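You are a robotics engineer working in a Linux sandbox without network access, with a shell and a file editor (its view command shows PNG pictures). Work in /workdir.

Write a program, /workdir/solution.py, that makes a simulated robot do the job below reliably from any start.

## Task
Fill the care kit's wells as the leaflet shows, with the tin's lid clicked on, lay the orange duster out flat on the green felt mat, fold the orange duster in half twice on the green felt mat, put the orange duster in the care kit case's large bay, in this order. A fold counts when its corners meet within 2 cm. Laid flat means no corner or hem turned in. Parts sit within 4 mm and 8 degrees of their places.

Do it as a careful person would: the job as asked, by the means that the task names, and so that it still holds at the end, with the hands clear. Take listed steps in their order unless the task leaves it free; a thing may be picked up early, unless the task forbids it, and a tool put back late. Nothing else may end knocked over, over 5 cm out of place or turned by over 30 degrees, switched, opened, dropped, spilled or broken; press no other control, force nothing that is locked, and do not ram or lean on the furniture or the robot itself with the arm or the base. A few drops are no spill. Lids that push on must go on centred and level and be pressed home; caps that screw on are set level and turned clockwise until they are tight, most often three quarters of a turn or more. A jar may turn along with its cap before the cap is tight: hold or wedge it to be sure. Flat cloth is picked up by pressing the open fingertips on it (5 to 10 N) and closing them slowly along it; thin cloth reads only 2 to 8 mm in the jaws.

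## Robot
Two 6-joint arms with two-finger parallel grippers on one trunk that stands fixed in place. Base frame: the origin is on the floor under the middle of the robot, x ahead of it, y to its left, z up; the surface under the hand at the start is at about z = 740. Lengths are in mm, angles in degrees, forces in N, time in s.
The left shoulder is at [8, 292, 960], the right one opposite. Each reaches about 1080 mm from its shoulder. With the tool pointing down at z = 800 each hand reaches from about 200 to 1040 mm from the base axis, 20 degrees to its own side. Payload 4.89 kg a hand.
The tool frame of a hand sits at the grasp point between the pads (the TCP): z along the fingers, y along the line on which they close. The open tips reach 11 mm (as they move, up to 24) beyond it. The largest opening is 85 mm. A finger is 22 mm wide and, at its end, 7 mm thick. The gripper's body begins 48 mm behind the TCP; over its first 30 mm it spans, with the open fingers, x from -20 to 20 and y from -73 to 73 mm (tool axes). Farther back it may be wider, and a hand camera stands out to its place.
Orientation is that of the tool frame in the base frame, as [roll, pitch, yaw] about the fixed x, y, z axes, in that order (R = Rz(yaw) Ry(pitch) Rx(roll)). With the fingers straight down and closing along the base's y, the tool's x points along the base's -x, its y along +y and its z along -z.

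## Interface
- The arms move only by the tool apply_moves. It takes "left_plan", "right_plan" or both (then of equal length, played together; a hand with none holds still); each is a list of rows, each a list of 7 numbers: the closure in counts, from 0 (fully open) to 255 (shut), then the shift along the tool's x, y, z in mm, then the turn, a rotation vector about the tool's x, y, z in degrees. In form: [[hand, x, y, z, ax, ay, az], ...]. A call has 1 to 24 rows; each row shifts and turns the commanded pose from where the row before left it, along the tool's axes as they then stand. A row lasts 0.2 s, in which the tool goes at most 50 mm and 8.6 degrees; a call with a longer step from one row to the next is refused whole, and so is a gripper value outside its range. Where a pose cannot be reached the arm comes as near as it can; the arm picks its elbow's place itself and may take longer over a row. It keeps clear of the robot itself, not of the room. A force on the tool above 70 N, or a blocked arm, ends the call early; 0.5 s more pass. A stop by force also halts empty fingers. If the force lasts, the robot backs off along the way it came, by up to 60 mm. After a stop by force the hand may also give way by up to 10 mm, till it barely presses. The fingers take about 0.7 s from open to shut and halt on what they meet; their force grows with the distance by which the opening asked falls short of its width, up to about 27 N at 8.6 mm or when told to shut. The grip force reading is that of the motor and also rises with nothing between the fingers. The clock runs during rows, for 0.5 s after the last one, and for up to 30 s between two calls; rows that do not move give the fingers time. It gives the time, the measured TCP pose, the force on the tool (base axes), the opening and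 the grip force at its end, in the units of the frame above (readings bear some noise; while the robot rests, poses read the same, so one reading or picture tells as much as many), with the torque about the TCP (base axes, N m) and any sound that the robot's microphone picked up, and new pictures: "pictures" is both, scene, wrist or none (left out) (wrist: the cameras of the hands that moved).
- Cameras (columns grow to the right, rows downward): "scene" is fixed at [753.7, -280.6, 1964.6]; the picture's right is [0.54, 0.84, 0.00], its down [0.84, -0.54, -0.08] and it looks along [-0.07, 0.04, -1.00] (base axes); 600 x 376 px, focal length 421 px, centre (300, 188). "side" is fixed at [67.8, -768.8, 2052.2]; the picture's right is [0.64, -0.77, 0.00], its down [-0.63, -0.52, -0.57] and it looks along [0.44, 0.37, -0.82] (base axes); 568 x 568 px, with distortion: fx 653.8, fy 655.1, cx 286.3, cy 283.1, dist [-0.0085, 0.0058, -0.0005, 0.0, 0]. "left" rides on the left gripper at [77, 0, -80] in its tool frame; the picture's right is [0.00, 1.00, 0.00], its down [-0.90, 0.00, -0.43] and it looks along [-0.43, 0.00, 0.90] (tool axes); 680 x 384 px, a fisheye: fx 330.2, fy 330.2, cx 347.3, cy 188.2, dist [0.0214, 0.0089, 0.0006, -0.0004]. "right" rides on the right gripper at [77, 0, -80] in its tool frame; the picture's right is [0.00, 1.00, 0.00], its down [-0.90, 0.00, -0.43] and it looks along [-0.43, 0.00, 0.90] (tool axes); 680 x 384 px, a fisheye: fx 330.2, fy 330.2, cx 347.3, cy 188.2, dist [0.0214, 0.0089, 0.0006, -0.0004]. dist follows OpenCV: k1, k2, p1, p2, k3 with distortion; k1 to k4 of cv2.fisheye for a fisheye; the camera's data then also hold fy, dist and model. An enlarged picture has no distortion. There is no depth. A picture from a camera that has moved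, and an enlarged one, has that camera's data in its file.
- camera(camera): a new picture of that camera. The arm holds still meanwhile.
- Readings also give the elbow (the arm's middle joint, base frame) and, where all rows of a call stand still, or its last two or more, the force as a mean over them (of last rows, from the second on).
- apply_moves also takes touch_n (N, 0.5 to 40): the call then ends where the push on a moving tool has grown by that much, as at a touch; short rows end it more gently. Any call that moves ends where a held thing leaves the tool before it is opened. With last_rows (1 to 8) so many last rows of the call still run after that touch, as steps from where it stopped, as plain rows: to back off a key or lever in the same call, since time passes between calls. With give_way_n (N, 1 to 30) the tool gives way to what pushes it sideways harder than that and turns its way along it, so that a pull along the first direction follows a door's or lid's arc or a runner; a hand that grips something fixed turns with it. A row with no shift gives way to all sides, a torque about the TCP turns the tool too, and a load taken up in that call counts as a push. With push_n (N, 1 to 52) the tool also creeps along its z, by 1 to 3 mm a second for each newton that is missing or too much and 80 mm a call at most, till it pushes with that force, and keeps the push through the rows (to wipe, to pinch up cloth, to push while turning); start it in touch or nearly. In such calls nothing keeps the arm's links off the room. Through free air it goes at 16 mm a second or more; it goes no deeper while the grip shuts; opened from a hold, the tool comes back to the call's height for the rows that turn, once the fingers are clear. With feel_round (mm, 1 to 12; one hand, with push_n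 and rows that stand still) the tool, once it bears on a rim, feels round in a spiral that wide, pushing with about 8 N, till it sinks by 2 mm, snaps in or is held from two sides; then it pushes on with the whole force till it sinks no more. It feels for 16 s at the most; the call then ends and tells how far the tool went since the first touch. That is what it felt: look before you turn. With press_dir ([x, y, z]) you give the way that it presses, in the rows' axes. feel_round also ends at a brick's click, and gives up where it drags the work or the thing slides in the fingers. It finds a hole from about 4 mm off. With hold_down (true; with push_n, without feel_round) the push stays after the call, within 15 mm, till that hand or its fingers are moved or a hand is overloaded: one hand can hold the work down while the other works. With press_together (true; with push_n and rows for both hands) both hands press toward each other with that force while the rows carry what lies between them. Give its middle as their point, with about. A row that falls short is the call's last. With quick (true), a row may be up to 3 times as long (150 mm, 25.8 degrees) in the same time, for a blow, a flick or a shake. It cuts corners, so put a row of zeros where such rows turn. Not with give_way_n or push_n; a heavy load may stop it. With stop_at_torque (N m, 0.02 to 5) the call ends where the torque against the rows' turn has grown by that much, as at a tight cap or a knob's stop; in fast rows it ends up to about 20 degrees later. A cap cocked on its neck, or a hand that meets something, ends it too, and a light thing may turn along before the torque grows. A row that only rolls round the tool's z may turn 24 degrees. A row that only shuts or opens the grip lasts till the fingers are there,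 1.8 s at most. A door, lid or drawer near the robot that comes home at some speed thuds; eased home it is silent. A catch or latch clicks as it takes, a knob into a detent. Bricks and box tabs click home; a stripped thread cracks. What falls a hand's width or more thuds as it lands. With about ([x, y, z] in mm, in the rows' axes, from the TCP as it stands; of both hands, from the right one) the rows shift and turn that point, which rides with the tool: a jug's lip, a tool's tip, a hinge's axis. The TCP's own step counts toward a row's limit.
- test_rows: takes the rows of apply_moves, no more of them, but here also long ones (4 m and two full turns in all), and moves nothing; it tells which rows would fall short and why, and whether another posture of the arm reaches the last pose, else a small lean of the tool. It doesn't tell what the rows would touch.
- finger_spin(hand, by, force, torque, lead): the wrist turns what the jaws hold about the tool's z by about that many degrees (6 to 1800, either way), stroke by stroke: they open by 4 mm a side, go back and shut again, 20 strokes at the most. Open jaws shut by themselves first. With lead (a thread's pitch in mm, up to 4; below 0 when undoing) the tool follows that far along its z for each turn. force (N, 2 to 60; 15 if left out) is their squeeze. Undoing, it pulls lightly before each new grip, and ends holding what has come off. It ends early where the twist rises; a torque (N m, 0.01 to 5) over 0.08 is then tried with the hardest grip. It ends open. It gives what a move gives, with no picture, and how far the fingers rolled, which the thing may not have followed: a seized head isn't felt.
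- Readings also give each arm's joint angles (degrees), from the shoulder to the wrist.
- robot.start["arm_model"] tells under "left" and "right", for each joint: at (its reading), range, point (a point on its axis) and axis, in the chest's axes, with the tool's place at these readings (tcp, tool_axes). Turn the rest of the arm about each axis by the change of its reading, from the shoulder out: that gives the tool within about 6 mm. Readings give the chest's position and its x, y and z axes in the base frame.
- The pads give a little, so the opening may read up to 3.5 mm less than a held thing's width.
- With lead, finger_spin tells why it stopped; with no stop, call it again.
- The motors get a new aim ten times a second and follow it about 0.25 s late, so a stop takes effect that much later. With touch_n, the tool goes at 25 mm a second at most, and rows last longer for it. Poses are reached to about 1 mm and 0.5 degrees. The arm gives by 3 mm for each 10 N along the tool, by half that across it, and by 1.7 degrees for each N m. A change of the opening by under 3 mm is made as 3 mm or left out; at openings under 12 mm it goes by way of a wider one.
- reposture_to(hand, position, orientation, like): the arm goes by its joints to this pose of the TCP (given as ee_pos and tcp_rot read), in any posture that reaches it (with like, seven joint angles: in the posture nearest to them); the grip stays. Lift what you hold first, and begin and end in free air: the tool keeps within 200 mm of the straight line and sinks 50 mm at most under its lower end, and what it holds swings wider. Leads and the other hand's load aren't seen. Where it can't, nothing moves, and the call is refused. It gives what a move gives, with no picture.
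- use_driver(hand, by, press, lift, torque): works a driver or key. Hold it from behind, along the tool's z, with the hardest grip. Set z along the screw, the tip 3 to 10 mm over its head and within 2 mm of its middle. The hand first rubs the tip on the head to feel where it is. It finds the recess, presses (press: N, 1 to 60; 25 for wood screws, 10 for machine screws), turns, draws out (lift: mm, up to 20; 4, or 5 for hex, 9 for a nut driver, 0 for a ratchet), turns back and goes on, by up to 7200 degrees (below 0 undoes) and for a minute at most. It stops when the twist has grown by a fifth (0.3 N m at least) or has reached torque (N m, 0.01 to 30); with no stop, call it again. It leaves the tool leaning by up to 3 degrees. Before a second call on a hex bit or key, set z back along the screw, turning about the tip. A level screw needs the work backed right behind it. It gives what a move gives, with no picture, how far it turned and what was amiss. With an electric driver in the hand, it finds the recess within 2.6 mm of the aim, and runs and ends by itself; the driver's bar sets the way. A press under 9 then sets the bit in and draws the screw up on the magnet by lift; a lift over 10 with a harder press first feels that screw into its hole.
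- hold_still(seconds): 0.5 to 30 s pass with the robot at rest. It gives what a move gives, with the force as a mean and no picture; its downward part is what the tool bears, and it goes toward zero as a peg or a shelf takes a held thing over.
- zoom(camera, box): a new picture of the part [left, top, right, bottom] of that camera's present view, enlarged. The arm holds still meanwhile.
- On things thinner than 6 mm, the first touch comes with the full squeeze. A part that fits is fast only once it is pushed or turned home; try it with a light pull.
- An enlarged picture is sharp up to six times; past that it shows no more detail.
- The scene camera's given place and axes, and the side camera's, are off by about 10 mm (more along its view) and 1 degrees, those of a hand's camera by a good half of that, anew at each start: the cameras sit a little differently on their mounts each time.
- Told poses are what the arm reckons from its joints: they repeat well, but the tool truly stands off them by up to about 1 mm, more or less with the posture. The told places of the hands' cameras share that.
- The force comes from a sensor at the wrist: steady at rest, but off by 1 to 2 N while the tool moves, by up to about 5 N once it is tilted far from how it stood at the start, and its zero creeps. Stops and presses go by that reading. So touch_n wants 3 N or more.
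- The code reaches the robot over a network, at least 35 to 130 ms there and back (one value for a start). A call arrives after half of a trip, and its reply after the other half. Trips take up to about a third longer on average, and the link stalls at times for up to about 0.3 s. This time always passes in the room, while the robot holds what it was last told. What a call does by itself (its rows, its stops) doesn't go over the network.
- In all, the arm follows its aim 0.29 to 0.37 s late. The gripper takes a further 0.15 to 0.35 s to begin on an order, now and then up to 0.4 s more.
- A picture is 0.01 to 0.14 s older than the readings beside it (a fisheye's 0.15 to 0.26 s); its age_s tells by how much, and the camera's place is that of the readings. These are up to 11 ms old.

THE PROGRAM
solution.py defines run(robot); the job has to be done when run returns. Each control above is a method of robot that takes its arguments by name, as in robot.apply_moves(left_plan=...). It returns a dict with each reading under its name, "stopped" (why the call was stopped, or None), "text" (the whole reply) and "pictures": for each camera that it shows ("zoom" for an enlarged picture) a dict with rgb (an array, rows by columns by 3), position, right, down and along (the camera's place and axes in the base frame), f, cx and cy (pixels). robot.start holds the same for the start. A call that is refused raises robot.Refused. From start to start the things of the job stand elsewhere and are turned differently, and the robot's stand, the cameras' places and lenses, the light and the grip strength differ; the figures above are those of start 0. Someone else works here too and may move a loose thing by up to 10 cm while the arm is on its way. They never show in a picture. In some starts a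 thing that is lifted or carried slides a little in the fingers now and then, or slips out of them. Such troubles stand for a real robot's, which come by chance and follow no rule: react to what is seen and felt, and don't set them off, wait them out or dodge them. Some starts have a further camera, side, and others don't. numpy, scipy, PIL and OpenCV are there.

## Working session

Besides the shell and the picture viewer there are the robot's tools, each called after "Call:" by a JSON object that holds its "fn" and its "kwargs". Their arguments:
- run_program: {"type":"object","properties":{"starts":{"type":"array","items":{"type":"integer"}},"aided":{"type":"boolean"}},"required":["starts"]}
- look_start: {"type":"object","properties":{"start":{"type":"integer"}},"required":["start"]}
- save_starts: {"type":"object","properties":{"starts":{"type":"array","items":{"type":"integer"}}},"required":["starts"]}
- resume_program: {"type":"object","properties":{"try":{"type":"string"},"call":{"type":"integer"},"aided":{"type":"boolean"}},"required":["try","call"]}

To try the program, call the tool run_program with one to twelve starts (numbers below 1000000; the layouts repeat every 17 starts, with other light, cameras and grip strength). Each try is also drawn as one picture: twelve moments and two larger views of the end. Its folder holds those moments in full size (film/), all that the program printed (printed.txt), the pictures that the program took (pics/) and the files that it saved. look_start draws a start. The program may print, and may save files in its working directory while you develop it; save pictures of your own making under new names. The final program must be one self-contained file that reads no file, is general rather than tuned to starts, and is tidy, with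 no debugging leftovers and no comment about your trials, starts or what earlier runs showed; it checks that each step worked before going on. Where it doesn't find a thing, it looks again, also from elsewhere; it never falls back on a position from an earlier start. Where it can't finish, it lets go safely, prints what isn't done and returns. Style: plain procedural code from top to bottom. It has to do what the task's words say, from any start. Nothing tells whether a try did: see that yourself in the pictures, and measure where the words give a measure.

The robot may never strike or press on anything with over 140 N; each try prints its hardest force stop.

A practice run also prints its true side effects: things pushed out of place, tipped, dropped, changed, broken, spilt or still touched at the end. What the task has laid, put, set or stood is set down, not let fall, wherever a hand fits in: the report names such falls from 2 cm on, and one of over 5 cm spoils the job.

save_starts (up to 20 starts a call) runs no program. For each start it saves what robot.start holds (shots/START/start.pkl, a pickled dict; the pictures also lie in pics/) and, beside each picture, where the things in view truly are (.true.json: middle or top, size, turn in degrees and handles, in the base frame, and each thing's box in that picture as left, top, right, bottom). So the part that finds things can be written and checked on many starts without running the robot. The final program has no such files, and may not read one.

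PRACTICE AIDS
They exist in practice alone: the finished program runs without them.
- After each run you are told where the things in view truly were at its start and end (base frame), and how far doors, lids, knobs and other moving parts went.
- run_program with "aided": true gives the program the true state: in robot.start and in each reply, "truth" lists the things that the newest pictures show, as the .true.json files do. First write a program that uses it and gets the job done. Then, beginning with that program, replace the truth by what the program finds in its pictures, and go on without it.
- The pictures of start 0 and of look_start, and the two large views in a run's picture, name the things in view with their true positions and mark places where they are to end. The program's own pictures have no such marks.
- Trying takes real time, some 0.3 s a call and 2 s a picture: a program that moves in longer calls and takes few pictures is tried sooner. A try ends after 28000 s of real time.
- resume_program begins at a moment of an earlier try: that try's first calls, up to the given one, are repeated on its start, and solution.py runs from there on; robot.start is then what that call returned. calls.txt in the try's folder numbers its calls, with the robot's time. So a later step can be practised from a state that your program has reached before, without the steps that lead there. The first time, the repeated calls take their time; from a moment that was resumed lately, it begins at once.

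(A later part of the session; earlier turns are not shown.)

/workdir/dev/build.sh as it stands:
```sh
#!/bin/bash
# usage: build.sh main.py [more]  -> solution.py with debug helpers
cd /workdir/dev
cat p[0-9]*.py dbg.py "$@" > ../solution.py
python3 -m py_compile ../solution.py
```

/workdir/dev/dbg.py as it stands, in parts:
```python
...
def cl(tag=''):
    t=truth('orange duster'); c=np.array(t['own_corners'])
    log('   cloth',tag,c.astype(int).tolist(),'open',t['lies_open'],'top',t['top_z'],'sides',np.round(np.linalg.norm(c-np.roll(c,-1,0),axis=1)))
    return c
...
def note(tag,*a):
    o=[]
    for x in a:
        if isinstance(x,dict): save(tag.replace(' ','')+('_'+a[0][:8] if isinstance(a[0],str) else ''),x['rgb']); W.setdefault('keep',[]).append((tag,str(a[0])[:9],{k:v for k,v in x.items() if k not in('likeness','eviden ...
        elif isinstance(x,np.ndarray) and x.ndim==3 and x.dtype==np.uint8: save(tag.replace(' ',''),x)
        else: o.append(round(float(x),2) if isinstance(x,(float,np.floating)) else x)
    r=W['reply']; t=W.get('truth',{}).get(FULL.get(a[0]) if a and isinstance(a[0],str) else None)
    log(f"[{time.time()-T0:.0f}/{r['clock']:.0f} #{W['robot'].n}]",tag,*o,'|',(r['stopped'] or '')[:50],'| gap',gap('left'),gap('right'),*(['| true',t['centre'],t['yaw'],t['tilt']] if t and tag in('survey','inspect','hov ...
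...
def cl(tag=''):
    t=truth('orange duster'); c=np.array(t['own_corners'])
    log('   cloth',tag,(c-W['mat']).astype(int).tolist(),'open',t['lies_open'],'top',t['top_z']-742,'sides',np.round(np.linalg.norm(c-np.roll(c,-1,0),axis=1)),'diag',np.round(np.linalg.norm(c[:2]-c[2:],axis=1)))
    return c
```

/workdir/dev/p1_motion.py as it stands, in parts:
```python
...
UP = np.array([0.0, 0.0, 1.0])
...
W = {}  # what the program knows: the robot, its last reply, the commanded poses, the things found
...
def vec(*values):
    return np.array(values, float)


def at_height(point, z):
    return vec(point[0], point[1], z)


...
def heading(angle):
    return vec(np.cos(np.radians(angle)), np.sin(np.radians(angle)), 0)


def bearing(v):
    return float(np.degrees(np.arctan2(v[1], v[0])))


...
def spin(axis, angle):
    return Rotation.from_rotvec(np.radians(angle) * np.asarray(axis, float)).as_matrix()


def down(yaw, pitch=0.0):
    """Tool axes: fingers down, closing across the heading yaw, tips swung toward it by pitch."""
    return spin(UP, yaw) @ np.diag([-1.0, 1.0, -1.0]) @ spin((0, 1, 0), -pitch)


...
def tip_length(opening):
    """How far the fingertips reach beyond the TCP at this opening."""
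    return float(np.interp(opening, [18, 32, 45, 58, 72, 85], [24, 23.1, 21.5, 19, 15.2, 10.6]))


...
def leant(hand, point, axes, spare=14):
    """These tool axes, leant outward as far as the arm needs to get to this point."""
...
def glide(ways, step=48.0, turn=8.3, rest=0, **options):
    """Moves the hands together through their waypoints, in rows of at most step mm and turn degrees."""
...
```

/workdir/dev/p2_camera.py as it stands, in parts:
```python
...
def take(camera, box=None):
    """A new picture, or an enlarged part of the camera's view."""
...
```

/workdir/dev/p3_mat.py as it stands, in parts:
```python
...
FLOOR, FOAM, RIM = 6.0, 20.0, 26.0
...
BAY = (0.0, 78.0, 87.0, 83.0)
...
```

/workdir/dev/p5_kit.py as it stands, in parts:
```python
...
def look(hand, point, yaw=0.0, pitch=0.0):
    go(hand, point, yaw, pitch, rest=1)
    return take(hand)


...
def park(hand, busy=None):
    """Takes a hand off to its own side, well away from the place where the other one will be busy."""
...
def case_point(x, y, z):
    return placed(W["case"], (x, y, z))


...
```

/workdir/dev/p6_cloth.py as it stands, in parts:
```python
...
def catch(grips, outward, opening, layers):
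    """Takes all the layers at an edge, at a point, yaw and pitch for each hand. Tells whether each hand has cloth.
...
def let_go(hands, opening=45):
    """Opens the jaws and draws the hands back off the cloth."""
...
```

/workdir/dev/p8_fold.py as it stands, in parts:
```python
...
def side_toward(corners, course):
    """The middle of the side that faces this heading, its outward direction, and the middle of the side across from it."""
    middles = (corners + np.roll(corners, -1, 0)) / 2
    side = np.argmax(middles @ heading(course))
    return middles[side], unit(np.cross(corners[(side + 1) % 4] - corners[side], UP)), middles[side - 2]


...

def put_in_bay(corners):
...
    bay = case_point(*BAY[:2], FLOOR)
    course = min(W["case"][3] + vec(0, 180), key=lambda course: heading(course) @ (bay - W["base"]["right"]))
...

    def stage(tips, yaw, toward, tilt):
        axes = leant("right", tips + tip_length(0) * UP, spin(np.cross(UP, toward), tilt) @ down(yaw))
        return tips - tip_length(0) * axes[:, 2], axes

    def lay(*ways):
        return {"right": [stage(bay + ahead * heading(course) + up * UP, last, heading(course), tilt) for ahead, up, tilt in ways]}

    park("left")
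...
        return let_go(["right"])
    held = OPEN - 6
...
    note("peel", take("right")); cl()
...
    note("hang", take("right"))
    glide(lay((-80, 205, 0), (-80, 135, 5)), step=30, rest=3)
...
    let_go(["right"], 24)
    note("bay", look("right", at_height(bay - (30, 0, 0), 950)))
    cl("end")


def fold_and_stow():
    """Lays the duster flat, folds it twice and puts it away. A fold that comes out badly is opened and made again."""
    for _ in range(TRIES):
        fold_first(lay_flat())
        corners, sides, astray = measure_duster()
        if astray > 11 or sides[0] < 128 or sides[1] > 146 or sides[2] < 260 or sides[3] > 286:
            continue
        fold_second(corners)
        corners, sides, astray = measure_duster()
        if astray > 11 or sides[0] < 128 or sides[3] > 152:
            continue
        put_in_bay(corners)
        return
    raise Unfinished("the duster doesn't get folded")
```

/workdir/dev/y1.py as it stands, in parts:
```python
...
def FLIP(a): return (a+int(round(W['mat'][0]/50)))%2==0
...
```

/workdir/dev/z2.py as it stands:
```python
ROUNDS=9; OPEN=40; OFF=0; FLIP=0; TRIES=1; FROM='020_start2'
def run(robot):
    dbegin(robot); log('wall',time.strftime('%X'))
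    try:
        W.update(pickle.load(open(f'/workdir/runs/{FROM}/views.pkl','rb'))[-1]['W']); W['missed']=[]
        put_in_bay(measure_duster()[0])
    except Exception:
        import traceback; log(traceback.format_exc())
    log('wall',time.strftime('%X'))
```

Call:
{"fn": "resume_program", "kwargs": {"try": "031_start2", "call": 121, "aided": true}}

```text
start 2: the program ran to its end; ended at 274 s after 21 calls; force stops 0; side effects: none; picture: runs/032_start2/film.png
truly, at the start (base frame, mm): care kit case middle [733.0, -458.0, 753.0], turned 100.0 degrees; beeswax tin middle [724.0, 96.0, 755.0], turned -99.0 degrees; buffing brush middle [666.0, 419.0, 755.0], turned -101.0 degrees; leather oil bottle middle [575.0, 79.0, 778.0], turned 21.0 degrees; leather dye bottle middle [731.0, 216.0, 774.0], turned 112.0 degrees; wool dauber middle [668.0, 167.0, 766.0], turned -107.0 degrees; edge slicker middle [546.0, 371.0, 754.0], turned 119.0 degrees; suede eraser middle [636.0, 263.0, 757.0], turned 163.0 degrees; beeswax tin lid middle [580.0, 184.0, 744.0], turned -143.0 degrees; orange duster middle [633.0, 24.0, 759.0], its own corners [[569.0, 42.0, 743.0], [619.0, 11.0, 744.0], [628.0, -45.0, 748.0], [617.0, 138.0, 741.0]], 27% lying open; green felt mat top [720.0, -130.0, 742.0], turned -90.0 degrees; care kit case's large bay top [656.0, -471.0, 746.0], turned 100.0 degrees
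truly, at the end (base frame, mm): care kit case middle [733.0, -458.0, 753.0], turned 100.0 degrees; beeswax tin middle [724.0, 96.0, 755.0], turned -99.0 degrees; buffing brush middle [666.0, 419.0, 755.0], turned -101.0 degrees; leather oil bottle middle [575.0, 79.0, 778.0], turned 21.0 degrees; leather dye bottle middle [731.0, 216.0, 774.0], turned 112.0 degrees; wool dauber middle [668.0, 167.0, 766.0], turned -107.0 degrees; edge slicker middle [546.0, 371.0, 754.0], turned 119.0 degrees; suede eraser middle [636.0, 263.0, 757.0], turned 163.0 degrees; beeswax tin lid middle [580.0, 184.0, 744.0], turned -143.0 degrees; orange duster middle [673.0, -471.0, 758.0], its own corners [[572.0, -411.0, 749.0], [586.0, -434.0, 760.0], [603.0, -434.0, 751.0], [809.0, -477.0, 765.0]], 33% lying open; green felt mat top [720.0, -130.0, 742.0], turned -90.0 degrees; care kit case's large bay top [656.0, -471.0, 746.0], turned 100.0 degrees; kit leaflet middle [907.0, 290.0, 873.0], turned -92.0 degrees
```

```bash
/workdir/dev/last 'd0[2-9]*.png' 220
```

```text
wall 23:45:51
   cloth  [[-26, 142, 17], [-17, 134, 7], [-23, 141, 3], [-35, 142, 1]] open 0.25 top 18.0 sides [16. 10. 12. 18.] diag [14. 21.]
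[274/238 #4] measured [130.4 136.4 137.  137.6] 4.2 |  | gap 85.1 84.7
[312/250 #9] catch ('right', [-49.0, 109.0, 31.0]) |  | gap 85.1 2.5
[324/251 #11] peel |  | gap 85.1 2.5
   cloth  [[-77, 95, 67], [-64, 83, 47], [-70, 88, 41], [-45, 131, 1]] open 0.23 top 67.0 sides [27. 10. 64. 82.] diag [28. 69.]
[351/256 #13] hang |  | gap 85.1 2.5
[377/261 #15] over bay |  | gap 85.1 2.5
[418/266 #17] in bay |  | gap 85.1 2.5
[440/274 #21] bay |  | gap 85.1 23.9
   cloth end [[-148, -281, 7], [-134, -304, 18], [-117, -304, 9], [88, -347, 23]] open 0.33 top 53.0 sides [ 29.  19. 211. 247.] diag [ 39. 227.]
wall 23:48:41
```

View /workdir/pics/a.png

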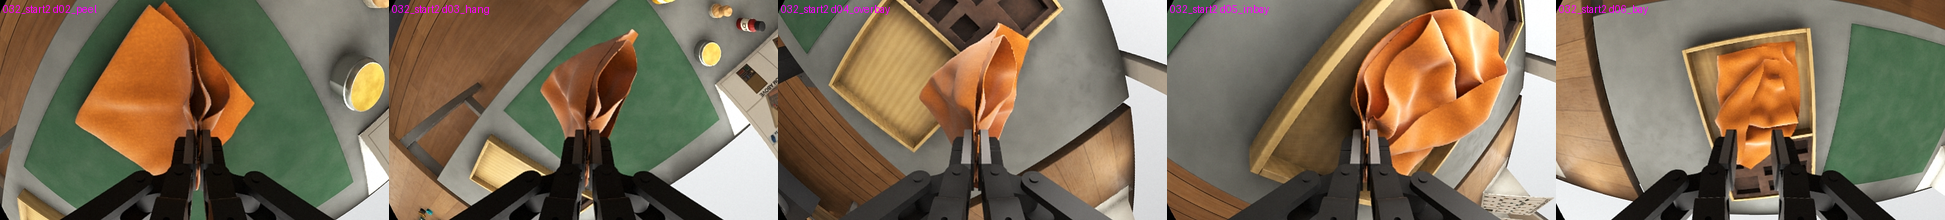

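```bash
cd /workdir/dev; python3 - <<'EOF'
s=open('p8_fold.py').read()
a=s.index('def put_in_bay'); b=s.index('def fold_and_stow')
s=s[:a]+'''def put_in_bay(corners):
    """Takes the folded duster by its open side, and lays it into the large bay."""
    edge, outward, _ = side_toward(corners, 90)
    along = np.cross(outward, UP)
    edge = edge + OFF * along
    bay = case_point(*BAY[:2], FLOOR)
    course = min(W["case"][3] + vec(0, 180), key=lambda course: heading(course) @ (bay - W["base"]["right"]))
    facing = course + 180 * FLIP
    turn = 90 if heading(facing + 90) @ heading(W["case"][3] + 90) < 0 else -90
    first, last = bearing(outward) + turn, facing + turn
    bay = bay + OFF * heading(facing - 90)

    def stage(tips, yaw, toward, tilt):
        axes = leant("right", tips + tip_length(0) * UP, spin(np.cross(UP, toward), tilt) @ down(yaw))
        return tips - tip_length(0) * axes[:, 2], axes

    def lay(*ways):
        return {"right": [stage(bay + ahead * heading(course) + up * UP, last, heading(course), tilt) for ahead, up, tilt in ways]}

    park("left")
    if not catch({"right": (edge, first, 0)}, outward, OPEN, 4):
        return let_go(["right"])
    held = OPEN - 6
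    glide({"right": [stage(edge - (held + 20) * outward + 35 * UP, first, outward, 0)]}, step=12, rest=1)
    note("peel", take("right")); cl()
    glide({"right": [stage(edge - inward * outward + up * UP, first, outward, 0) for inward, up in ((120, 115), (120, 205))]}, step=15)
    note("hang", take("right"))
    glide(lay((-80, 205, 0), (-80, 135, 5)), step=30, rest=3)
    note("over bay", take("right")); cl()
    glide(lay((-55, 92, 12), (-5, 50, 25), (66 - held, 24, 35), (70 - held, 16, 35)), step=12, rest=1)
    note("in bay", take("right")); cl()
    let_go(["right"], 24)
    note("bay", look("right", at_height(bay - (30, 0, 0), 950)))
    cl("end")


'''+s[b:]
open('p8_fold.py','w').write(s)
EOF
sed -i 's/OPEN=52;/OPEN=40; OFF=0; FLIP=0;/' z2.py; ./build.sh z2.py
```

```text
(no output)
```

Call:
{"fn": "resume_program", "kwargs": {"try": "031_start2", "call": 121, "aided": true}}

```text
start 2: the program ran to its end; ended at 270 s after 21 calls; force stops 0; side effects: none; picture: runs/033_start2/film.png
truly, at the start (base frame, mm): care kit case middle [733.0, -458.0, 753.0], turned 100.0 degrees; beeswax tin middle [724.0, 96.0, 755.0], turned -99.0 degrees; buffing brush middle [666.0, 419.0, 755.0], turned -101.0 degrees; leather oil bottle middle [575.0, 79.0, 778.0], turned 21.0 degrees; leather dye bottle middle [731.0, 216.0, 774.0], turned 112.0 degrees; wool dauber middle [668.0, 167.0, 766.0], turned -107.0 degrees; edge slicker middle [546.0, 371.0, 754.0], turned 119.0 degrees; suede eraser middle [636.0, 263.0, 757.0], turned 163.0 degrees; beeswax tin lid middle [580.0, 184.0, 744.0], turned -143.0 degrees; orange duster middle [633.0, 24.0, 759.0], its own corners [[569.0, 42.0, 743.0], [619.0, 11.0, 744.0], [628.0, -45.0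, 748.0], [617.0, 138.0, 741.0]], 27% lying open; green felt mat top [720.0, -130.0, 742.0], turned -90.0 degrees; care kit case's large bay top [656.0, -471.0, 746.0], turned 100.0 degrees
truly, at the end (base frame, mm): care kit case middle [733.0, -458.0, 753.0], turned 100.0 degrees; beeswax tin middle [724.0, 96.0, 755.0], turned -99.0 degrees; buffing brush middle [666.0, 419.0, 755.0], turned -101.0 degrees; leather oil bottle middle [575.0, 79.0, 778.0], turned 21.0 degrees; leather dye bottle middle [731.0, 216.0, 774.0], turned 112.0 degrees; wool dauber middle [668.0, 167.0, 766.0], turned -107.0 degrees; edge slicker middle [546.0, 371.0, 754.0], turned 119.0 degrees; suede eraser middle [636.0, 263.0, 757.0], turned 163.0 degrees; beeswax tin lid middle [580.0, 184.0, 744.0], turned -143.0 degrees; orange duster middle [654.0, -493.0, 756.0], its own corners [[709.0, -410.0, 759.0], [717.0, -419.0, 747.0], [663.0, -426.0, 747.0], [604.0, -425.0, 747.0]], 27% lying open; green felt mat top [720.0, -130.0, 742.0], turned -90.0 degrees; care kit case's large bay top [656.0, -471.0, 746.0], turned 100.0 degrees; kit leaflet middle [907.0, 290.0, 873.0], turned -92.0 degrees
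```

```bash
/workdir/dev/last 'd0[2-9]*.png' 220
```

```text
wall 23:56:08
   cloth  [[-26, 142, 17], [-17, 134, 7], [-23, 141, 3], [-35, 142, 1]] open 0.25 top 18.0 sides [16. 10. 12. 18.] diag [14. 21.]
[7/238 #4] measured [130.9 136.  136.6 137.4] 4.16 |  | gap 85.1 84.7
[49/250 #9] catch ('right', [-87.0, 110.0, 34.0]) |  | gap 85.1 2.1
[62/251 #11] peel |  | gap 85.1 2.1
   cloth  [[-25, 99, 52], [-22, 109, 36], [-26, 110, 39], [-38, 130, 3]] open 0.24 top 52.0 sides [19.  5. 43. 59.] diag [17. 42.]
[83/255 #13] hang |  | gap 85.1 2.1
[109/260 #15] over bay |  | gap 85.1 2.1
   cloth  [[12, -407, 146], [-12, -369, 128], [-40, -366, 130], [-137, -332, 13]] open 0.18 top 148.0 sides [ 49.  28. 156. 214.] diag [ 69. 174.]
[146/264 #17] in bay |  | gap 85.1 2.1
   cloth  [[-11, -280, 23], [-5, -288, 7], [-57, -296, 5], [-116, -295, 5]] open 0.26 top 50.0 sides [ 19.  53.  59. 108.] diag [ 52. 111.]
[160/270 #21] bay |  | gap 85.1 23.9
   cloth end [[-11, -280, 17], [-3, -289, 5], [-57, -296, 5], [-116, -295, 5]] open 0.27 top 48.0 sides [ 17.  54.  59. 107.] diag [ 50. 113.]
wall 23:58:47
```

View /workdir/pics/a.png

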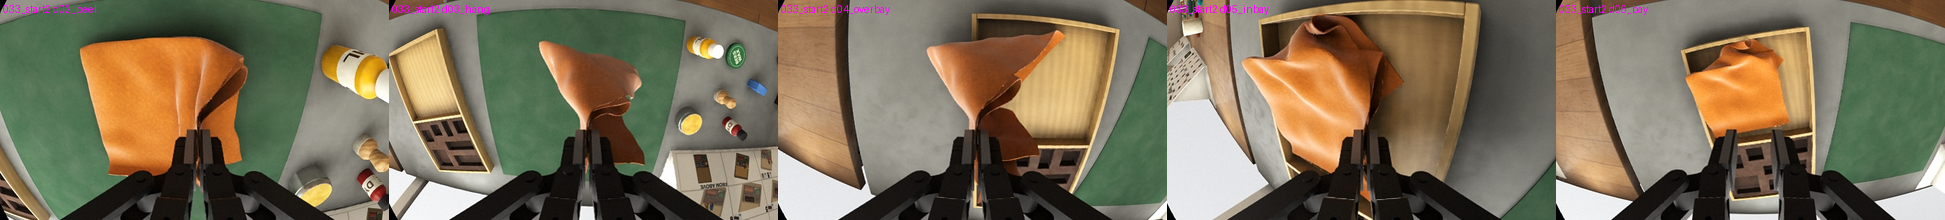

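```bash
cd /workdir/dev; ls -la; wc -l p*.py; cat build.sh; cat p1_motion.py
```

```text
total 300
drwxr-xr-x 4 agent agent  4096 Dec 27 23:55 .
drwxr-xr-x 8 agent agent  4096 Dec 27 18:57 ..
drwxr-xr-x 2 agent agent  4096 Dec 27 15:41 __pycache__
-rw-r--r-- 1 agent agent  1310 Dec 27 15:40 basic.py
-rwxr-xr-x 1 agent agent   356 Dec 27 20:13 brief
-rwxr-xr-x 1 agent agent   177 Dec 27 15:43 build.sh
-rw-r--r-- 1 agent agent   653 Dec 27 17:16 cal11.pkl
-rw-r--r-- 1 agent agent   653 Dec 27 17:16 cal12.pkl
-rw-r--r-- 1 agent agent   653 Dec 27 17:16 cal13.pkl
-rw-r--r-- 1 agent agent   653 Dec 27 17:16 cal14.pkl
-rw-r--r-- 1 agent agent   653 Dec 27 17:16 cal17.pkl
-rw-r--r-- 1 agent agent   653 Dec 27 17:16 cal2.pkl
-rw-r--r-- 1 agent agent   653 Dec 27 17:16 cal24.pkl
-rw-r--r-- 1 agent agent   653 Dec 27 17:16 cal3.pkl
-rw-r--r-- 1 agent agent   653 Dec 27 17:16 cal4.pkl
-rw-r--r-- 1 agent agent   653 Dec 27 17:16 cal5.pkl
-rw-r--r-- 1 agent agent   653 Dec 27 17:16 cal8.pkl
-rw-r--r-- 1 agent agent   653 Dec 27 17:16 cal9.pkl
-rw-r--r-- 1 agent agent  5331 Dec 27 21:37 dbg.py
-rwxr-xr-x 1 agent agent   143 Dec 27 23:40 last
-rwxr-xr-x 1 agent agent   104 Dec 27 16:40 lg
-rw-r--r-- 1 agent agent  1878 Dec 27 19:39 mock.py
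-rw-r--r-- 1 agent agent   705 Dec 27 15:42 mont.py
-rw-r--r-- 1 agent agent  1590 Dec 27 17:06 off.py
drwxr-xr-x 2 agent agent  4096 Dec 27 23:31 old
-rw-r--r-- 1 agent agent  8035 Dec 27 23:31 p1_motion.py
-rw-r--r-- 1 agent agent  5404 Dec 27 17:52 p2_camera.py
-rw-r--r-- 1 agent agent  8191 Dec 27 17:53 p3_mat.py
-rw-r--r-- 1 agent agent 12060 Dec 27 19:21 p4_parts.py
-rw-r--r-- 1 agent agent 21756 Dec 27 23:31 p5_kit.py
-rw-r--r-- 1 agent agent  7220 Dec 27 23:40 p6_cloth.py
-rw-r--r-- 1 agent agent 14505 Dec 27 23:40 p7_flat.py
-rw-r--r-- 1 agent agent  5106 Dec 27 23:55 p8_fold.py
-rw-r--r-- 1 agent agent   506 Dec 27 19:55 redo.py
-rw-r--r-- 1 agent agent   752 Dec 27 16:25 rows.py
-rw-r--r-- 1 agent agent  1428 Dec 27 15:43 x1.py
-rw-r--r-- 1 agent agent   527 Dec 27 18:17 x10.py
-rw-r--r-- 1 agent agent  1688 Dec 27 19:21 x11.py
-rw-r--r-- 1 agent agent  1024 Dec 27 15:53 x2.py
-rw-r--r-- 1 agent agent  1154 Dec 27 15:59 x3.py
-rw-r--r-- 1 agent agent  1501 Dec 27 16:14 x4.py
-rw-r--r-- 1 agent agent   998 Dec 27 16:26 x5.py
-rw-r--r-- 1 agent agent  1518 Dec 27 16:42 x6.py
-rw-r--r-- 1 agent agent   777 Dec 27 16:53 x7.py
-rw-r--r-- 1 agent agent   779 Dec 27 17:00 x8.py
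-rw-r--r-- 1 agent agent   623 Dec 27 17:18 x9.py
-rw-r--r-- 1 agent agent  3921 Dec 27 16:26 xc.py
-rw-r--r-- 1 agent agent   784 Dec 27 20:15 y1.py
-rw-r--r-- 1 agent agent  1476 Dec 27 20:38 y2.py
-rw-r--r-- 1 agent agent  1173 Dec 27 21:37 y3.py
-rw-r--r-- 1 agent agent  1587 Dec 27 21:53 y4.py
-rw-r--r-- 1 agent agent  1606 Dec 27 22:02 y5.py
-rw-r--r-- 1 agent agent  3031 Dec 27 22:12 y6.py
-rw-r--r-- 1 agent agent  4266 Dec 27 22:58 y7.py
-rw-r--r-- 1 agent agent  3919 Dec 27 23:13 y8.py
-rw-r--r-- 1 agent agent  1088 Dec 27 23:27 y9.py
-rw-r--r-- 1 agent agent   370 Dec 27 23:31 z1.py
-rw-r--r-- 1 agent agent   390 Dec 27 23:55 z2.py
  214 p1_motion.py
  119 p2_camera.py
  155 p3_mat.py
  215 p4_parts.py
  499 p5_kit.py
  151 p6_cloth.py
  277 p7_flat.py
  106 p8_fold.py
 1736 total
#!/bin/bash
# usage: build.sh main.py [more]  -> solution.py with debug helpers
cd /workdir/dev
cat p[0-9]*.py dbg.py "$@" > ../solution.py
python3 -m py_compile ../solution.py
import itertools

import cv2
import numpy as np
from scipy import ndimage
from scipy.optimize import least_squares
from scipy.spatial import cKDTree
from scipy.spatial.transform import Rotation

HANDS = ("left", "right")
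UP = np.array([0.0, 0.0, 1.0])
ARM_LENGTH, WRIST_ASIDE, WRIST_AHEAD, TOOL_LENGTH = 817.0, 134.0, 100.0, 242.0
W = {}  # what the program knows: the robot, its last reply, the commanded poses, the things found


class Unfinished(Exception):
    """A step that can't be done."""


# ---------------------------------------------------------------- geometry

def vec(*values):
    return np.array(values, float)


def at_height(point, z):
    return vec(point[0], point[1], z)


def unit(v):
    return v / max(np.linalg.norm(v), 1e-9)


def heading(angle):
    return vec(np.cos(np.radians(angle)), np.sin(np.radians(angle)), 0)


def bearing(v):
    return float(np.degrees(np.arctan2(v[1], v[0])))


def wrap(angle, period=360.0):
    return (angle + period / 2) % period - period / 2


def spin(axis, angle):
    return Rotation.from_rotvec(np.radians(angle) * np.asarray(axis, float)).as_matrix()


def down(yaw, pitch=0.0):
    """Tool axes: fingers down, closing across the heading yaw, tips swung toward it by pitch."""
    return spin(UP, yaw) @ np.diag([-1.0, 1.0, -1.0]) @ spin((0, 1, 0), -pitch)


def angle_between(a, b):
    return float(np.degrees(Rotation.from_matrix(a.T @ b).magnitude()))


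# ---------------------------------------------------------------- arms

def other(hand):
    return HANDS[hand == "left"]


def pose(hand):
    reply = W["reply"]
    rot = Rotation.from_euler("xyz", reply[hand + "_tcp_rot"], degrees=True)
    return np.array(reply[hand + "_ee_pos"], float), rot.as_matrix()


def gap(hand):
    return W["reply"][hand + "_finger_gap"]


def force(hand):
    return np.array(W["reply"][hand + "_ft_force"], float)


def joints(hand):
    return np.array(W["reply"][hand + "_joint angles"], float)


def counts(opening):
    return float(np.interp(opening, [0, 4, 18.5, 32.4, 45.2, 58.4, 72.4, 85], [255, 241, 200, 160, 120, 80, 40, 0]))


def tip_length(opening):
    """How far the fingertips reach beyond the TCP at this opening."""
    return float(np.interp(opening, [18, 32, 45, 58, 72, 85], [24, 23.1, 21.5, 19, 15.2, 10.6]))


def azimuth(hand, wrist):
    """Heading of the arm's plane when its wrist is at this place."""
    out = wrist - W["base"][hand]
    aside = np.degrees(np.arcsin(min(1.0, WRIST_ASIDE / np.hypot(out[0], out[1]))))
    return bearing(out) + (aside if hand == "left" else -aside)


def slack(hand, point, axes):
    """By how many mm the arm could stretch farther than this pose needs."""
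    wrist = point - TOOL_LENGTH * axes[:, 2]
    ahead = heading(azimuth(hand, wrist))
    out = wrist - WRIST_AHEAD * unit(np.cross(axes[:, 2], np.cross(UP, ahead))) - W["base"][hand]
    return ARM_LENGTH - np.hypot(out @ ahead, out[2])


def leant(hand, point, axes, spare=14):
    """These tool axes, leant outward as far as the arm needs to get to this point."""
    across = np.cross(heading(azimuth(hand, point)), UP)
    for lean in np.arange(0, 61, 1.0):
        if slack(hand, point, spin(across, lean) @ axes) > spare:
            break
    return spin(across, lean) @ axes


def reaching(hand, point, yaw, pitch=0.0):
    return leant(hand, point, down(yaw, pitch))


def lean_of(axes):
    return float(np.degrees(np.arccos(np.clip(-axes[2, 2], -1, 1))))


def yaw_and_lean(hand, point, axes):
    """Splits tool axes into a yaw within the wrist's range and a lean (rotation vector)."""
    lean = unit(np.cross(-UP, axes[:, 2])) * lean_of(axes)
    level = Rotation.from_rotvec(-lean, degrees=True).as_matrix() @ axes
    middle = azimuth(hand, point - TOOL_LENGTH * axes[:, 2])
    return middle + wrap(bearing(-level[:, 0]) - middle), lean


def yaw_of(hand):
    return yaw_and_lean(hand, *W["aim"][hand])[0]


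def begin(robot):
    W.update(robot=robot, reply=robot.start, mount={}, gain={}, case=np.zeros(4), filled=[], parts={}, clicks=0, tin=0.0, duster=np.zeros((0, 3)))
    W["in the way"] = np.zeros((0, 3))
    chest = np.array(robot.start["chest position"], float)
    W["base"] = {hand: chest + robot.start["arm_model"][hand]["point"][0] for hand in HANDS}
    W["aim"] = {hand: pose(hand) for hand in HANDS}
    W["grip"] = {hand: 0.0 if gap(hand) > 30 else 255.0 for hand in HANDS}


def play(paths, within=6.0, **options):
    """Sends each hand through its list of poses, one row apiece. Returns why it stopped, or None.

    A hand that ends farther than within from its pose has fallen short."""
    while next(iter(paths.values())):
        plans = {}
        for hand, path in paths.items():
            rows = []
            for point, axes in path[:24]:
                was_point, was_axes = W["aim"][hand]
                turn = Rotation.from_matrix(was_axes.T @ axes).as_rotvec(degrees=True)
                rows.append([W["grip"][hand], *(was_axes.T @ (point - was_point)).tolist(), *turn.tolist()])
                W["aim"][hand] = (point, axes)
            plans[hand + "_plan"] = rows
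        W["reply"] = W["robot"].apply_moves(**plans, **options)
        stopped, done = W["reply"]["stopped"], 24
        W["clicks"] += any("heard" in line and ("snap" in line or "click" in line) for line in W["reply"]["text"].splitlines())
        for hand, path in paths.items():
            (point, axes), (aim_point, aim_axes) = pose(hand), W["aim"][hand]
            miss, tilt = np.linalg.norm(point - aim_point), angle_between(axes, aim_axes)
            if stopped or "push_n" in options or "give_way_n" in options:
                W["aim"][hand] = (point, axes)
            elif miss > 6 or tilt > 3:
                note("SHORT", hand, point - W["mat"], point - aim_point, tilt, W["reply"]["text"][:0])
                W["aim"][hand], done = (point, axes), 23 if len(path) > 24 else 24
                stopped = "fell short" if miss > within or tilt > min(within / 2, 8) else None
        if stopped:
            return stopped
        paths = {hand: path[done:] for hand, path in paths.items()}
    return None


def glide(ways, step=48.0, turn=8.3, rest=0, **options):
    """Moves the hands together through their waypoints, in rows of at most step mm and turn degrees."""
    paths = {hand: [] for hand in ways}
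    last = {hand: W["aim"][hand] for hand in ways}
    for leg in range(len(next(iter(ways.values())))):
        legs, rows = {}, 1
        for hand in ways:
            (p0, r0), (p1, r1) = last[hand], ways[hand][leg]
            (yaw0, lean0), (yaw1, lean1) = yaw_and_lean(hand, p0, r0), yaw_and_lean(hand, p1, r1)
            legs[hand] = (p0, p1 - p0, yaw0, yaw1 - yaw0, lean0, lean1 - lean0)
            swing = np.linalg.norm(lean1 - lean0)
            tilted = np.sin(np.radians(max(np.linalg.norm(lean0), np.linalg.norm(lean1))))
            swing = np.hypot(swing, abs(yaw1 - yaw0) + swing * tilted)
            rows = max(rows, int(np.ceil(max(np.linalg.norm(p1 - p0) / step, swing / turn))))
            last[hand] = (p1, r1)
        for hand, (point, travel, yaw, roll, lean, swing) in legs.items():
            for share in np.arange(1, rows + 1) / rows:
                leaning = Rotation.from_rotvec(lean + share * swing, degrees=True).as_matrix()
                paths[hand].append((point + share * travel, leaning @ down(yaw + share * roll)))
    return play({hand: paths[hand] + [last[hand]] * rest for hand in ways}, **options)


def move(hand, point, axes=None, **options):
    return glide({hand: [(np.array(point, float), W["aim"][hand][1] if axes is None else axes)]}, **options)


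def shift(hand, by, **options):
    return move(hand, W["aim"][hand][0] + by, **options)


def go(hand, point, yaw=None, pitch=0.0, **options):
    return move(hand, point, reaching(hand, point, yaw_of(hand) if yaw is None else yaw, pitch), **options)


def set_jaws(hand, opening, rows=1):
    W["grip"][hand] = counts(opening)
    play({hand: [W["aim"][hand]] * rows})
    return gap(hand)
```

```bash
cd /workdir/dev; cat p6_cloth.py; cat p8_fold.py
```

```text
# ---------------------------------------------------------------- handling the duster

def pinch_pose(hand, spot, yaw, wanted=0, opening=45):
    """The pose with both fingertips on this spot, pitched as wanted or as the arm needs; None where it can't reach."""
    for pitch in sorted(range(-40, 29, 2), key=lambda pitch: abs(pitch - wanted)):
        axes = down(yaw, pitch)
        tips = at_height(spot, MAT_TOP + 2 + 11 * abs(np.sin(np.radians(pitch)))) + np.clip(pitch / 2, -6, 6) * heading(yaw)
        point = tips - tip_length(opening) * axes[:, 2]
        if slack(hand, point + 30 * UP, axes) > 12:
            return (point, axes, pitch) if clearance(tips, axes, opening, W["in the way"]) > 4 else None
    return None


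def step_roll(step, opening):
    """The roll, in radians, at which one fingertip stands higher than the other by this step."""
    return np.arcsin(step / max(opening, 16))


def work_jaws(hands, openings, anchor=None, step=0.0, **options):
    """Takes the jaws through these openings. The finger that lies toward the anchor stays where it is.

    If that finger stands on a step of cloth, the hand rolls so that the other one keeps on the mat."""
    plans = {}
    for hand in hands:
        toward = np.zeros(3) if anchor is None else vec(0, np.sign(anchor @ W["aim"][hand][1][:, 1]), 0)
        plans[hand + "_plan"] = rows = []
        for before, after in zip(openings, openings[1:]):
            roll = step_roll(step, after) - step_roll(step, before)
            travel = toward * ((before - after) / 2 - roll * tip_length(after)) + UP * roll * after / 2
            rows.append([counts(after), *travel.tolist(), *(np.degrees(roll) * np.cross(UP, toward)).tolist()])
    W["reply"] = W["robot"].apply_moves(**plans, **options)
    for hand in hands:
        W["grip"][hand], W["aim"][hand] = counts(openings[-1]), pose(hand)


def lift(hands, by, **options):
    points = {hand: W["aim"][hand][0] + by * UP for hand in hands}
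    glide({hand: [(point, leant(hand, point, W["aim"][hand][1], 6))] for hand, point in points.items()}, **options)
    W["aim"].update({hand: pose(hand) for hand in hands})


def touch_down(hands, depth=24):
    for hand in hands:
        shift(hand, -depth * UP, step=4, touch_n=4)


def pinch(grips, anchor=None, opening=45):
    """Presses the open fingertips on the cloth, at a spot, yaw and pitch for each hand, and closes them along it.

    Tells whether each hand has cloth."""
    ways = {}
    for hand, (spot, yaw, pitch) in grips.items():
        W["grip"][hand] = counts(opening)
        point, axes, _ = pinch_pose(hand, spot, yaw, pitch, opening)
        high = at_height(point, 880)
        ways[hand] = [(high, reaching(hand, high, yaw, pitch)), (point + 30 * UP, axes), (point + 12 * UP, axes)]
    if glide(ways, step=40, within=10):
        note("blocked")
        return False
    touch_down(grips)
    work_jaws(grips, (opening, *np.linspace(opening, 14, 5), 0, 0, 0, 0), anchor, push_n=7)
    note("pinch", *[(hand, (pose(hand)[0] - W["mat"]).round().tolist(), round(lean_of(pose(hand)[1]))) for hand in grips])
    lift(grips, 10, step=4)
    return all(gap(hand) > 0.7 for hand in grips)


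def catch(grips, outward, opening, layers):
    """Takes all the layers at an edge, at a point, yaw and pitch for each hand. Tells whether each hand has cloth.

    The inner finger pins the cloth, and the outer one, rolled down onto the mat, sweeps the edge up against it."""
    ways = {}
    for hand, (edge, yaw, pitch) in grips.items():
        W["grip"][hand] = counts(opening)
        axes = spin(np.cross(UP, outward), np.degrees(step_roll(layers, opening))) @ down(yaw, pitch)
        point = at_height(edge - (opening / 2 - 6) * outward, MAT_TOP + 4) - tip_length(opening) * axes[:, 2]
        high = point + 130 * UP - 30 * heading(yaw)
        ways[hand] = [(high, leant(hand, high, axes)), (point + 50 * UP, leant(hand, point + 50 * UP, axes, 6)), (point + 13 * UP, axes)]
    if glide(ways, within=10):
        note("blocked")
        return False
    touch_down(grips)
    work_jaws(grips, (opening, opening, *np.arange(opening, 11, -5), 0, 0, 0, 0), -outward, layers, push_n=9)
    lift(grips, 10, step=4)
    note("catch", *[(hand, (pose(hand)[0] - W["mat"]).round().tolist()) for hand in grips])
    return all(gap(hand) > 0.7 for hand in grips)


def let_go(hands, opening=45):
    """Opens the jaws and draws the hands back off the cloth."""
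    work_jaws(hands, np.linspace(0, opening, 4))
    ways = {}
    for hand in hands:
        point, axes = W["aim"][hand]
        ways[hand] = [(point - 30 * axes[:, 2] + up * UP, axes) for up in (0, 40)]
    glide(ways, step=20)
    W["aim"].update({hand: pose(hand) for hand in hands})


def pair_of_hands():
    """The point between the two hands and how far apart they are."""
    left, right = (pose(hand)[0] for hand in HANDS)
    return (left + right) / 2, np.linalg.norm((left - right)[:2])


def link_hands(yaw):
    """Notes how the hands stand in a pair across the heading yaw, so that they can be moved as one."""
    middle = pair_of_hands()[0]
    W["link"] = {hand: (spin(UP, -yaw) @ (pose(hand)[0] - middle), spin(UP, -yaw) @ pose(hand)[1]) for hand in HANDS}
    return middle


def pair_pose(hand, middle, yaw, tilt):
    """A hand's pose in the pair when that stands across the heading yaw, the fingertips swung toward it by tilt."""
    turn = spin(heading(yaw + 90), -tilt) @ spin(UP, yaw)
    return middle + turn @ W["link"][hand][0], turn @ W["link"][hand][1]


def together(ways, **options):
    """Moves the pair of hands with its middle through the ways: a point, a yaw and a tilt each."""
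    poses = {hand: [pair_pose(hand, *way) for way in ways] for hand in HANDS}
    return glide({hand: [(point, leant(hand, point, axes)) for point, axes in poses[hand]] for hand in HANDS},
                 within=25, **options)


def sweep(hand, points, yaw, pitch=0.0, **options):
    return glide({hand: [(point, reaching(hand, point, yaw, pitch)) for point in points]}, within=25, **options)


def move_duster_aside():
    """Peels the heap off the parts that it may cover, and lays it on the mat's far right quarter."""
    heap, W["in the way"] = W["duster"], obstacles()
    outside = heap[~on_mat(heap, -10)]
    covered = (outside if len(outside) > 30 else heap).mean(0)
    inset = MAT_HALF - np.abs(heap - W["mat"])[:, :2].max(1)
    depth = np.array([np.sum(np.linalg.norm(heap - cell, axis=1) < 22) for cell in heap]) / 95
    merit = np.minimum(inset, 75) + 150 * np.minimum(depth, 0.95) - 0.3 * np.linalg.norm(heap - covered, axis=1)
    for spot in heap[np.argsort(-merit)]:
        yaws = azimuth("right", spot) + vec(0, 30, -30, 60, -60, 90)
        yaws = [yaw for yaw in yaws if pinch_pose("right", spot, yaw, 0, 62)]
        if yaws:
            break
    else:
        return
    park("left", spot)
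    pinch({"right": (spot, yaws[0], 0)}, opening=50)
    sweep("right", [at_height(spot, 800), at_height(covered, 880), at_height(covered, 1090)], yaws[0], step=20)
    sweep("right", [beside_mat(-110, -40, 1090), beside_mat(-60, -40, 930), beside_mat(110, -40, 790)], yaws[0], step=35)
    set_jaws("right", 50)
    rise("right")


# ---------------------------------------------------------------- folding the duster and putting it away

def side_toward(corners, course):
    """The middle of the side that faces this heading, its outward direction, and the middle of the side across from it."""
    middles = (corners + np.roll(corners, -1, 0)) / 2
    side = np.argmax(middles @ heading(course))
    return middles[side], unit(np.cross(corners[(side + 1) % 4] - corners[side], UP)), middles[side - 2]


def fold_first(corners):
    """Lifts the duster by the line that halves it, and lays the two hanging halves down on each other."""
    for course in (90, 130, 50):
        left, _, right = side_toward(corners, course)
        yaw = bearing(left - right) - 90
        grips = pair_grips([left - 14 * heading(yaw + 90), right + 14 * heading(yaw + 90)], yaw)
        if grips:
            break
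    if not grips or not pinch(grips):
        return let_go(HANDS)
    middle = link_hands(yaw)

    def stage(back, z, tilt):
        return beside_mat(-127, 8, z) + back * heading(20), 20, tilt

    if (together([(at_height(middle, 800), yaw, 0), (at_height(middle, 900), yaw, 0), stage(190, 900, 15)], step=20, rest=3)
            or together([stage(160, 872, 20), stage(40, 785, 35), stage(0, 772, 35)], step=15, rest=1)):
        return bring_back(HANDS)
    let_go(HANDS, 20)


def fold_second(corners):
    """Lifts the doubled duster by one end, lays its lower half on the mat, and doubles the upper half back over it."""
    end, outward, _ = side_toward(corners, 110)
    yaw, half = bearing(-outward), side_lengths(corners).min() / 2 - 14
    grips = {hand: (end + SIDE[hand] * half * heading(yaw + 90), yaw - 90 * SIDE[hand], 9) for hand in HANDS}
    if not catch(grips, outward, 34, 2):
        return let_go(HANDS)
    middle = link_hands(yaw)

    def stage(ahead, up):
        return beside_mat(ahead, 70, MAT_TOP + tip_length(0) + up), 0, 0

    if (together([(middle - 50 * outward + 100 * UP, yaw, 0), (middle - 70 * outward + 255 * UP, yaw / 2, 0), stage(0, 270)], step=25, rest=4)
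            or together([stage(-64, 225), stage(-189, 100)], step=15, rest=2)):
        return bring_back(HANDS)
    seen = outline_of([take(hand) for hand in HANDS])
    free_end = np.clip(np.percentile(seen[0][:, 0], 92) - W["mat"][0], -60, 10) if seen else -24
    note("half", free_end, take("right")); cl()
    together([stage(free_end - 116, 92), stage(free_end - 78, 56), stage(free_end - 54, 24), stage(free_end - 50, 14)], step=12, rest=1)
    work_jaws(HANDS, (0, 28, 28), -heading(0))
    wipe = (vec(40, 0, -2), vec(55, 0, 10), vec(55, 0, 50))
    glide({hand: [(W["aim"][hand][0] + by, W["aim"][hand][1]) for by in wipe] for hand in HANDS}, step=10, within=25)


def put_in_bay(corners):
    """Takes the folded duster by its open side, and lays it into the large bay."""
    edge, outward, _ = side_toward(corners, 90)
    along = np.cross(outward, UP)
    edge = edge + OFF * along
    bay = case_point(*BAY[:2], FLOOR)
    course = min(W["case"][3] + vec(0, 180), key=lambda course: heading(course) @ (bay - W["base"]["right"]))
    facing = course + 180 * FLIP
    turn = 90 if heading(facing + 90) @ heading(W["case"][3] + 90) < 0 else -90
    first, last = bearing(outward) + turn, facing + turn
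    bay = bay + OFF * heading(facing - 90)

    def stage(tips, yaw, toward, tilt):
        axes = leant("right", tips + tip_length(0) * UP, spin(np.cross(UP, toward), tilt) @ down(yaw))
        return tips - tip_length(0) * axes[:, 2], axes

    def lay(*ways):
        return {"right": [stage(bay + ahead * heading(course) + up * UP, last, heading(course), tilt) for ahead, up, tilt in ways]}

    park("left")
    if not catch({"right": (edge, first, 0)}, outward, OPEN, 4):
        return let_go(["right"])
    held = OPEN - 6
    glide({"right": [stage(edge - (held + 20) * outward + 35 * UP, first, outward, 0)]}, step=12, rest=1)
    note("peel", take("right")); cl()
    glide({"right": [stage(edge - inward * outward + up * UP, first, outward, 0) for inward, up in ((120, 115), (120, 205))]}, step=15)
    note("hang", take("right"))
    glide(lay((-80, 205, 0), (-80, 135, 5)), step=30, rest=3)
    note("over bay", take("right")); cl()
    glide(lay((-55, 92, 12), (-5, 50, 25), (66 - held, 24, 35), (70 - held, 16, 35)), step=12, rest=1)
    note("in bay", take("right")); cl()
    let_go(["right"], 24)
    note("bay", look("right", at_height(bay - (30, 0, 0), 950)))
    cl("end")


def fold_and_stow():
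    """Lays the duster flat, folds it twice and puts it away. A fold that comes out badly is opened and made again."""
    for _ in range(TRIES):
        fold_first(lay_flat())
        corners, sides, astray = measure_duster()
        if astray > 11 or sides[0] < 128 or sides[1] > 146 or sides[2] < 260 or sides[3] > 286:
            continue
        fold_second(corners)
        corners, sides, astray = measure_duster()
        if astray > 11 or sides[0] < 128 or sides[3] > 152:
            continue
        put_in_bay(corners)
        return
    raise Unfinished("the duster doesn't get folded")
```

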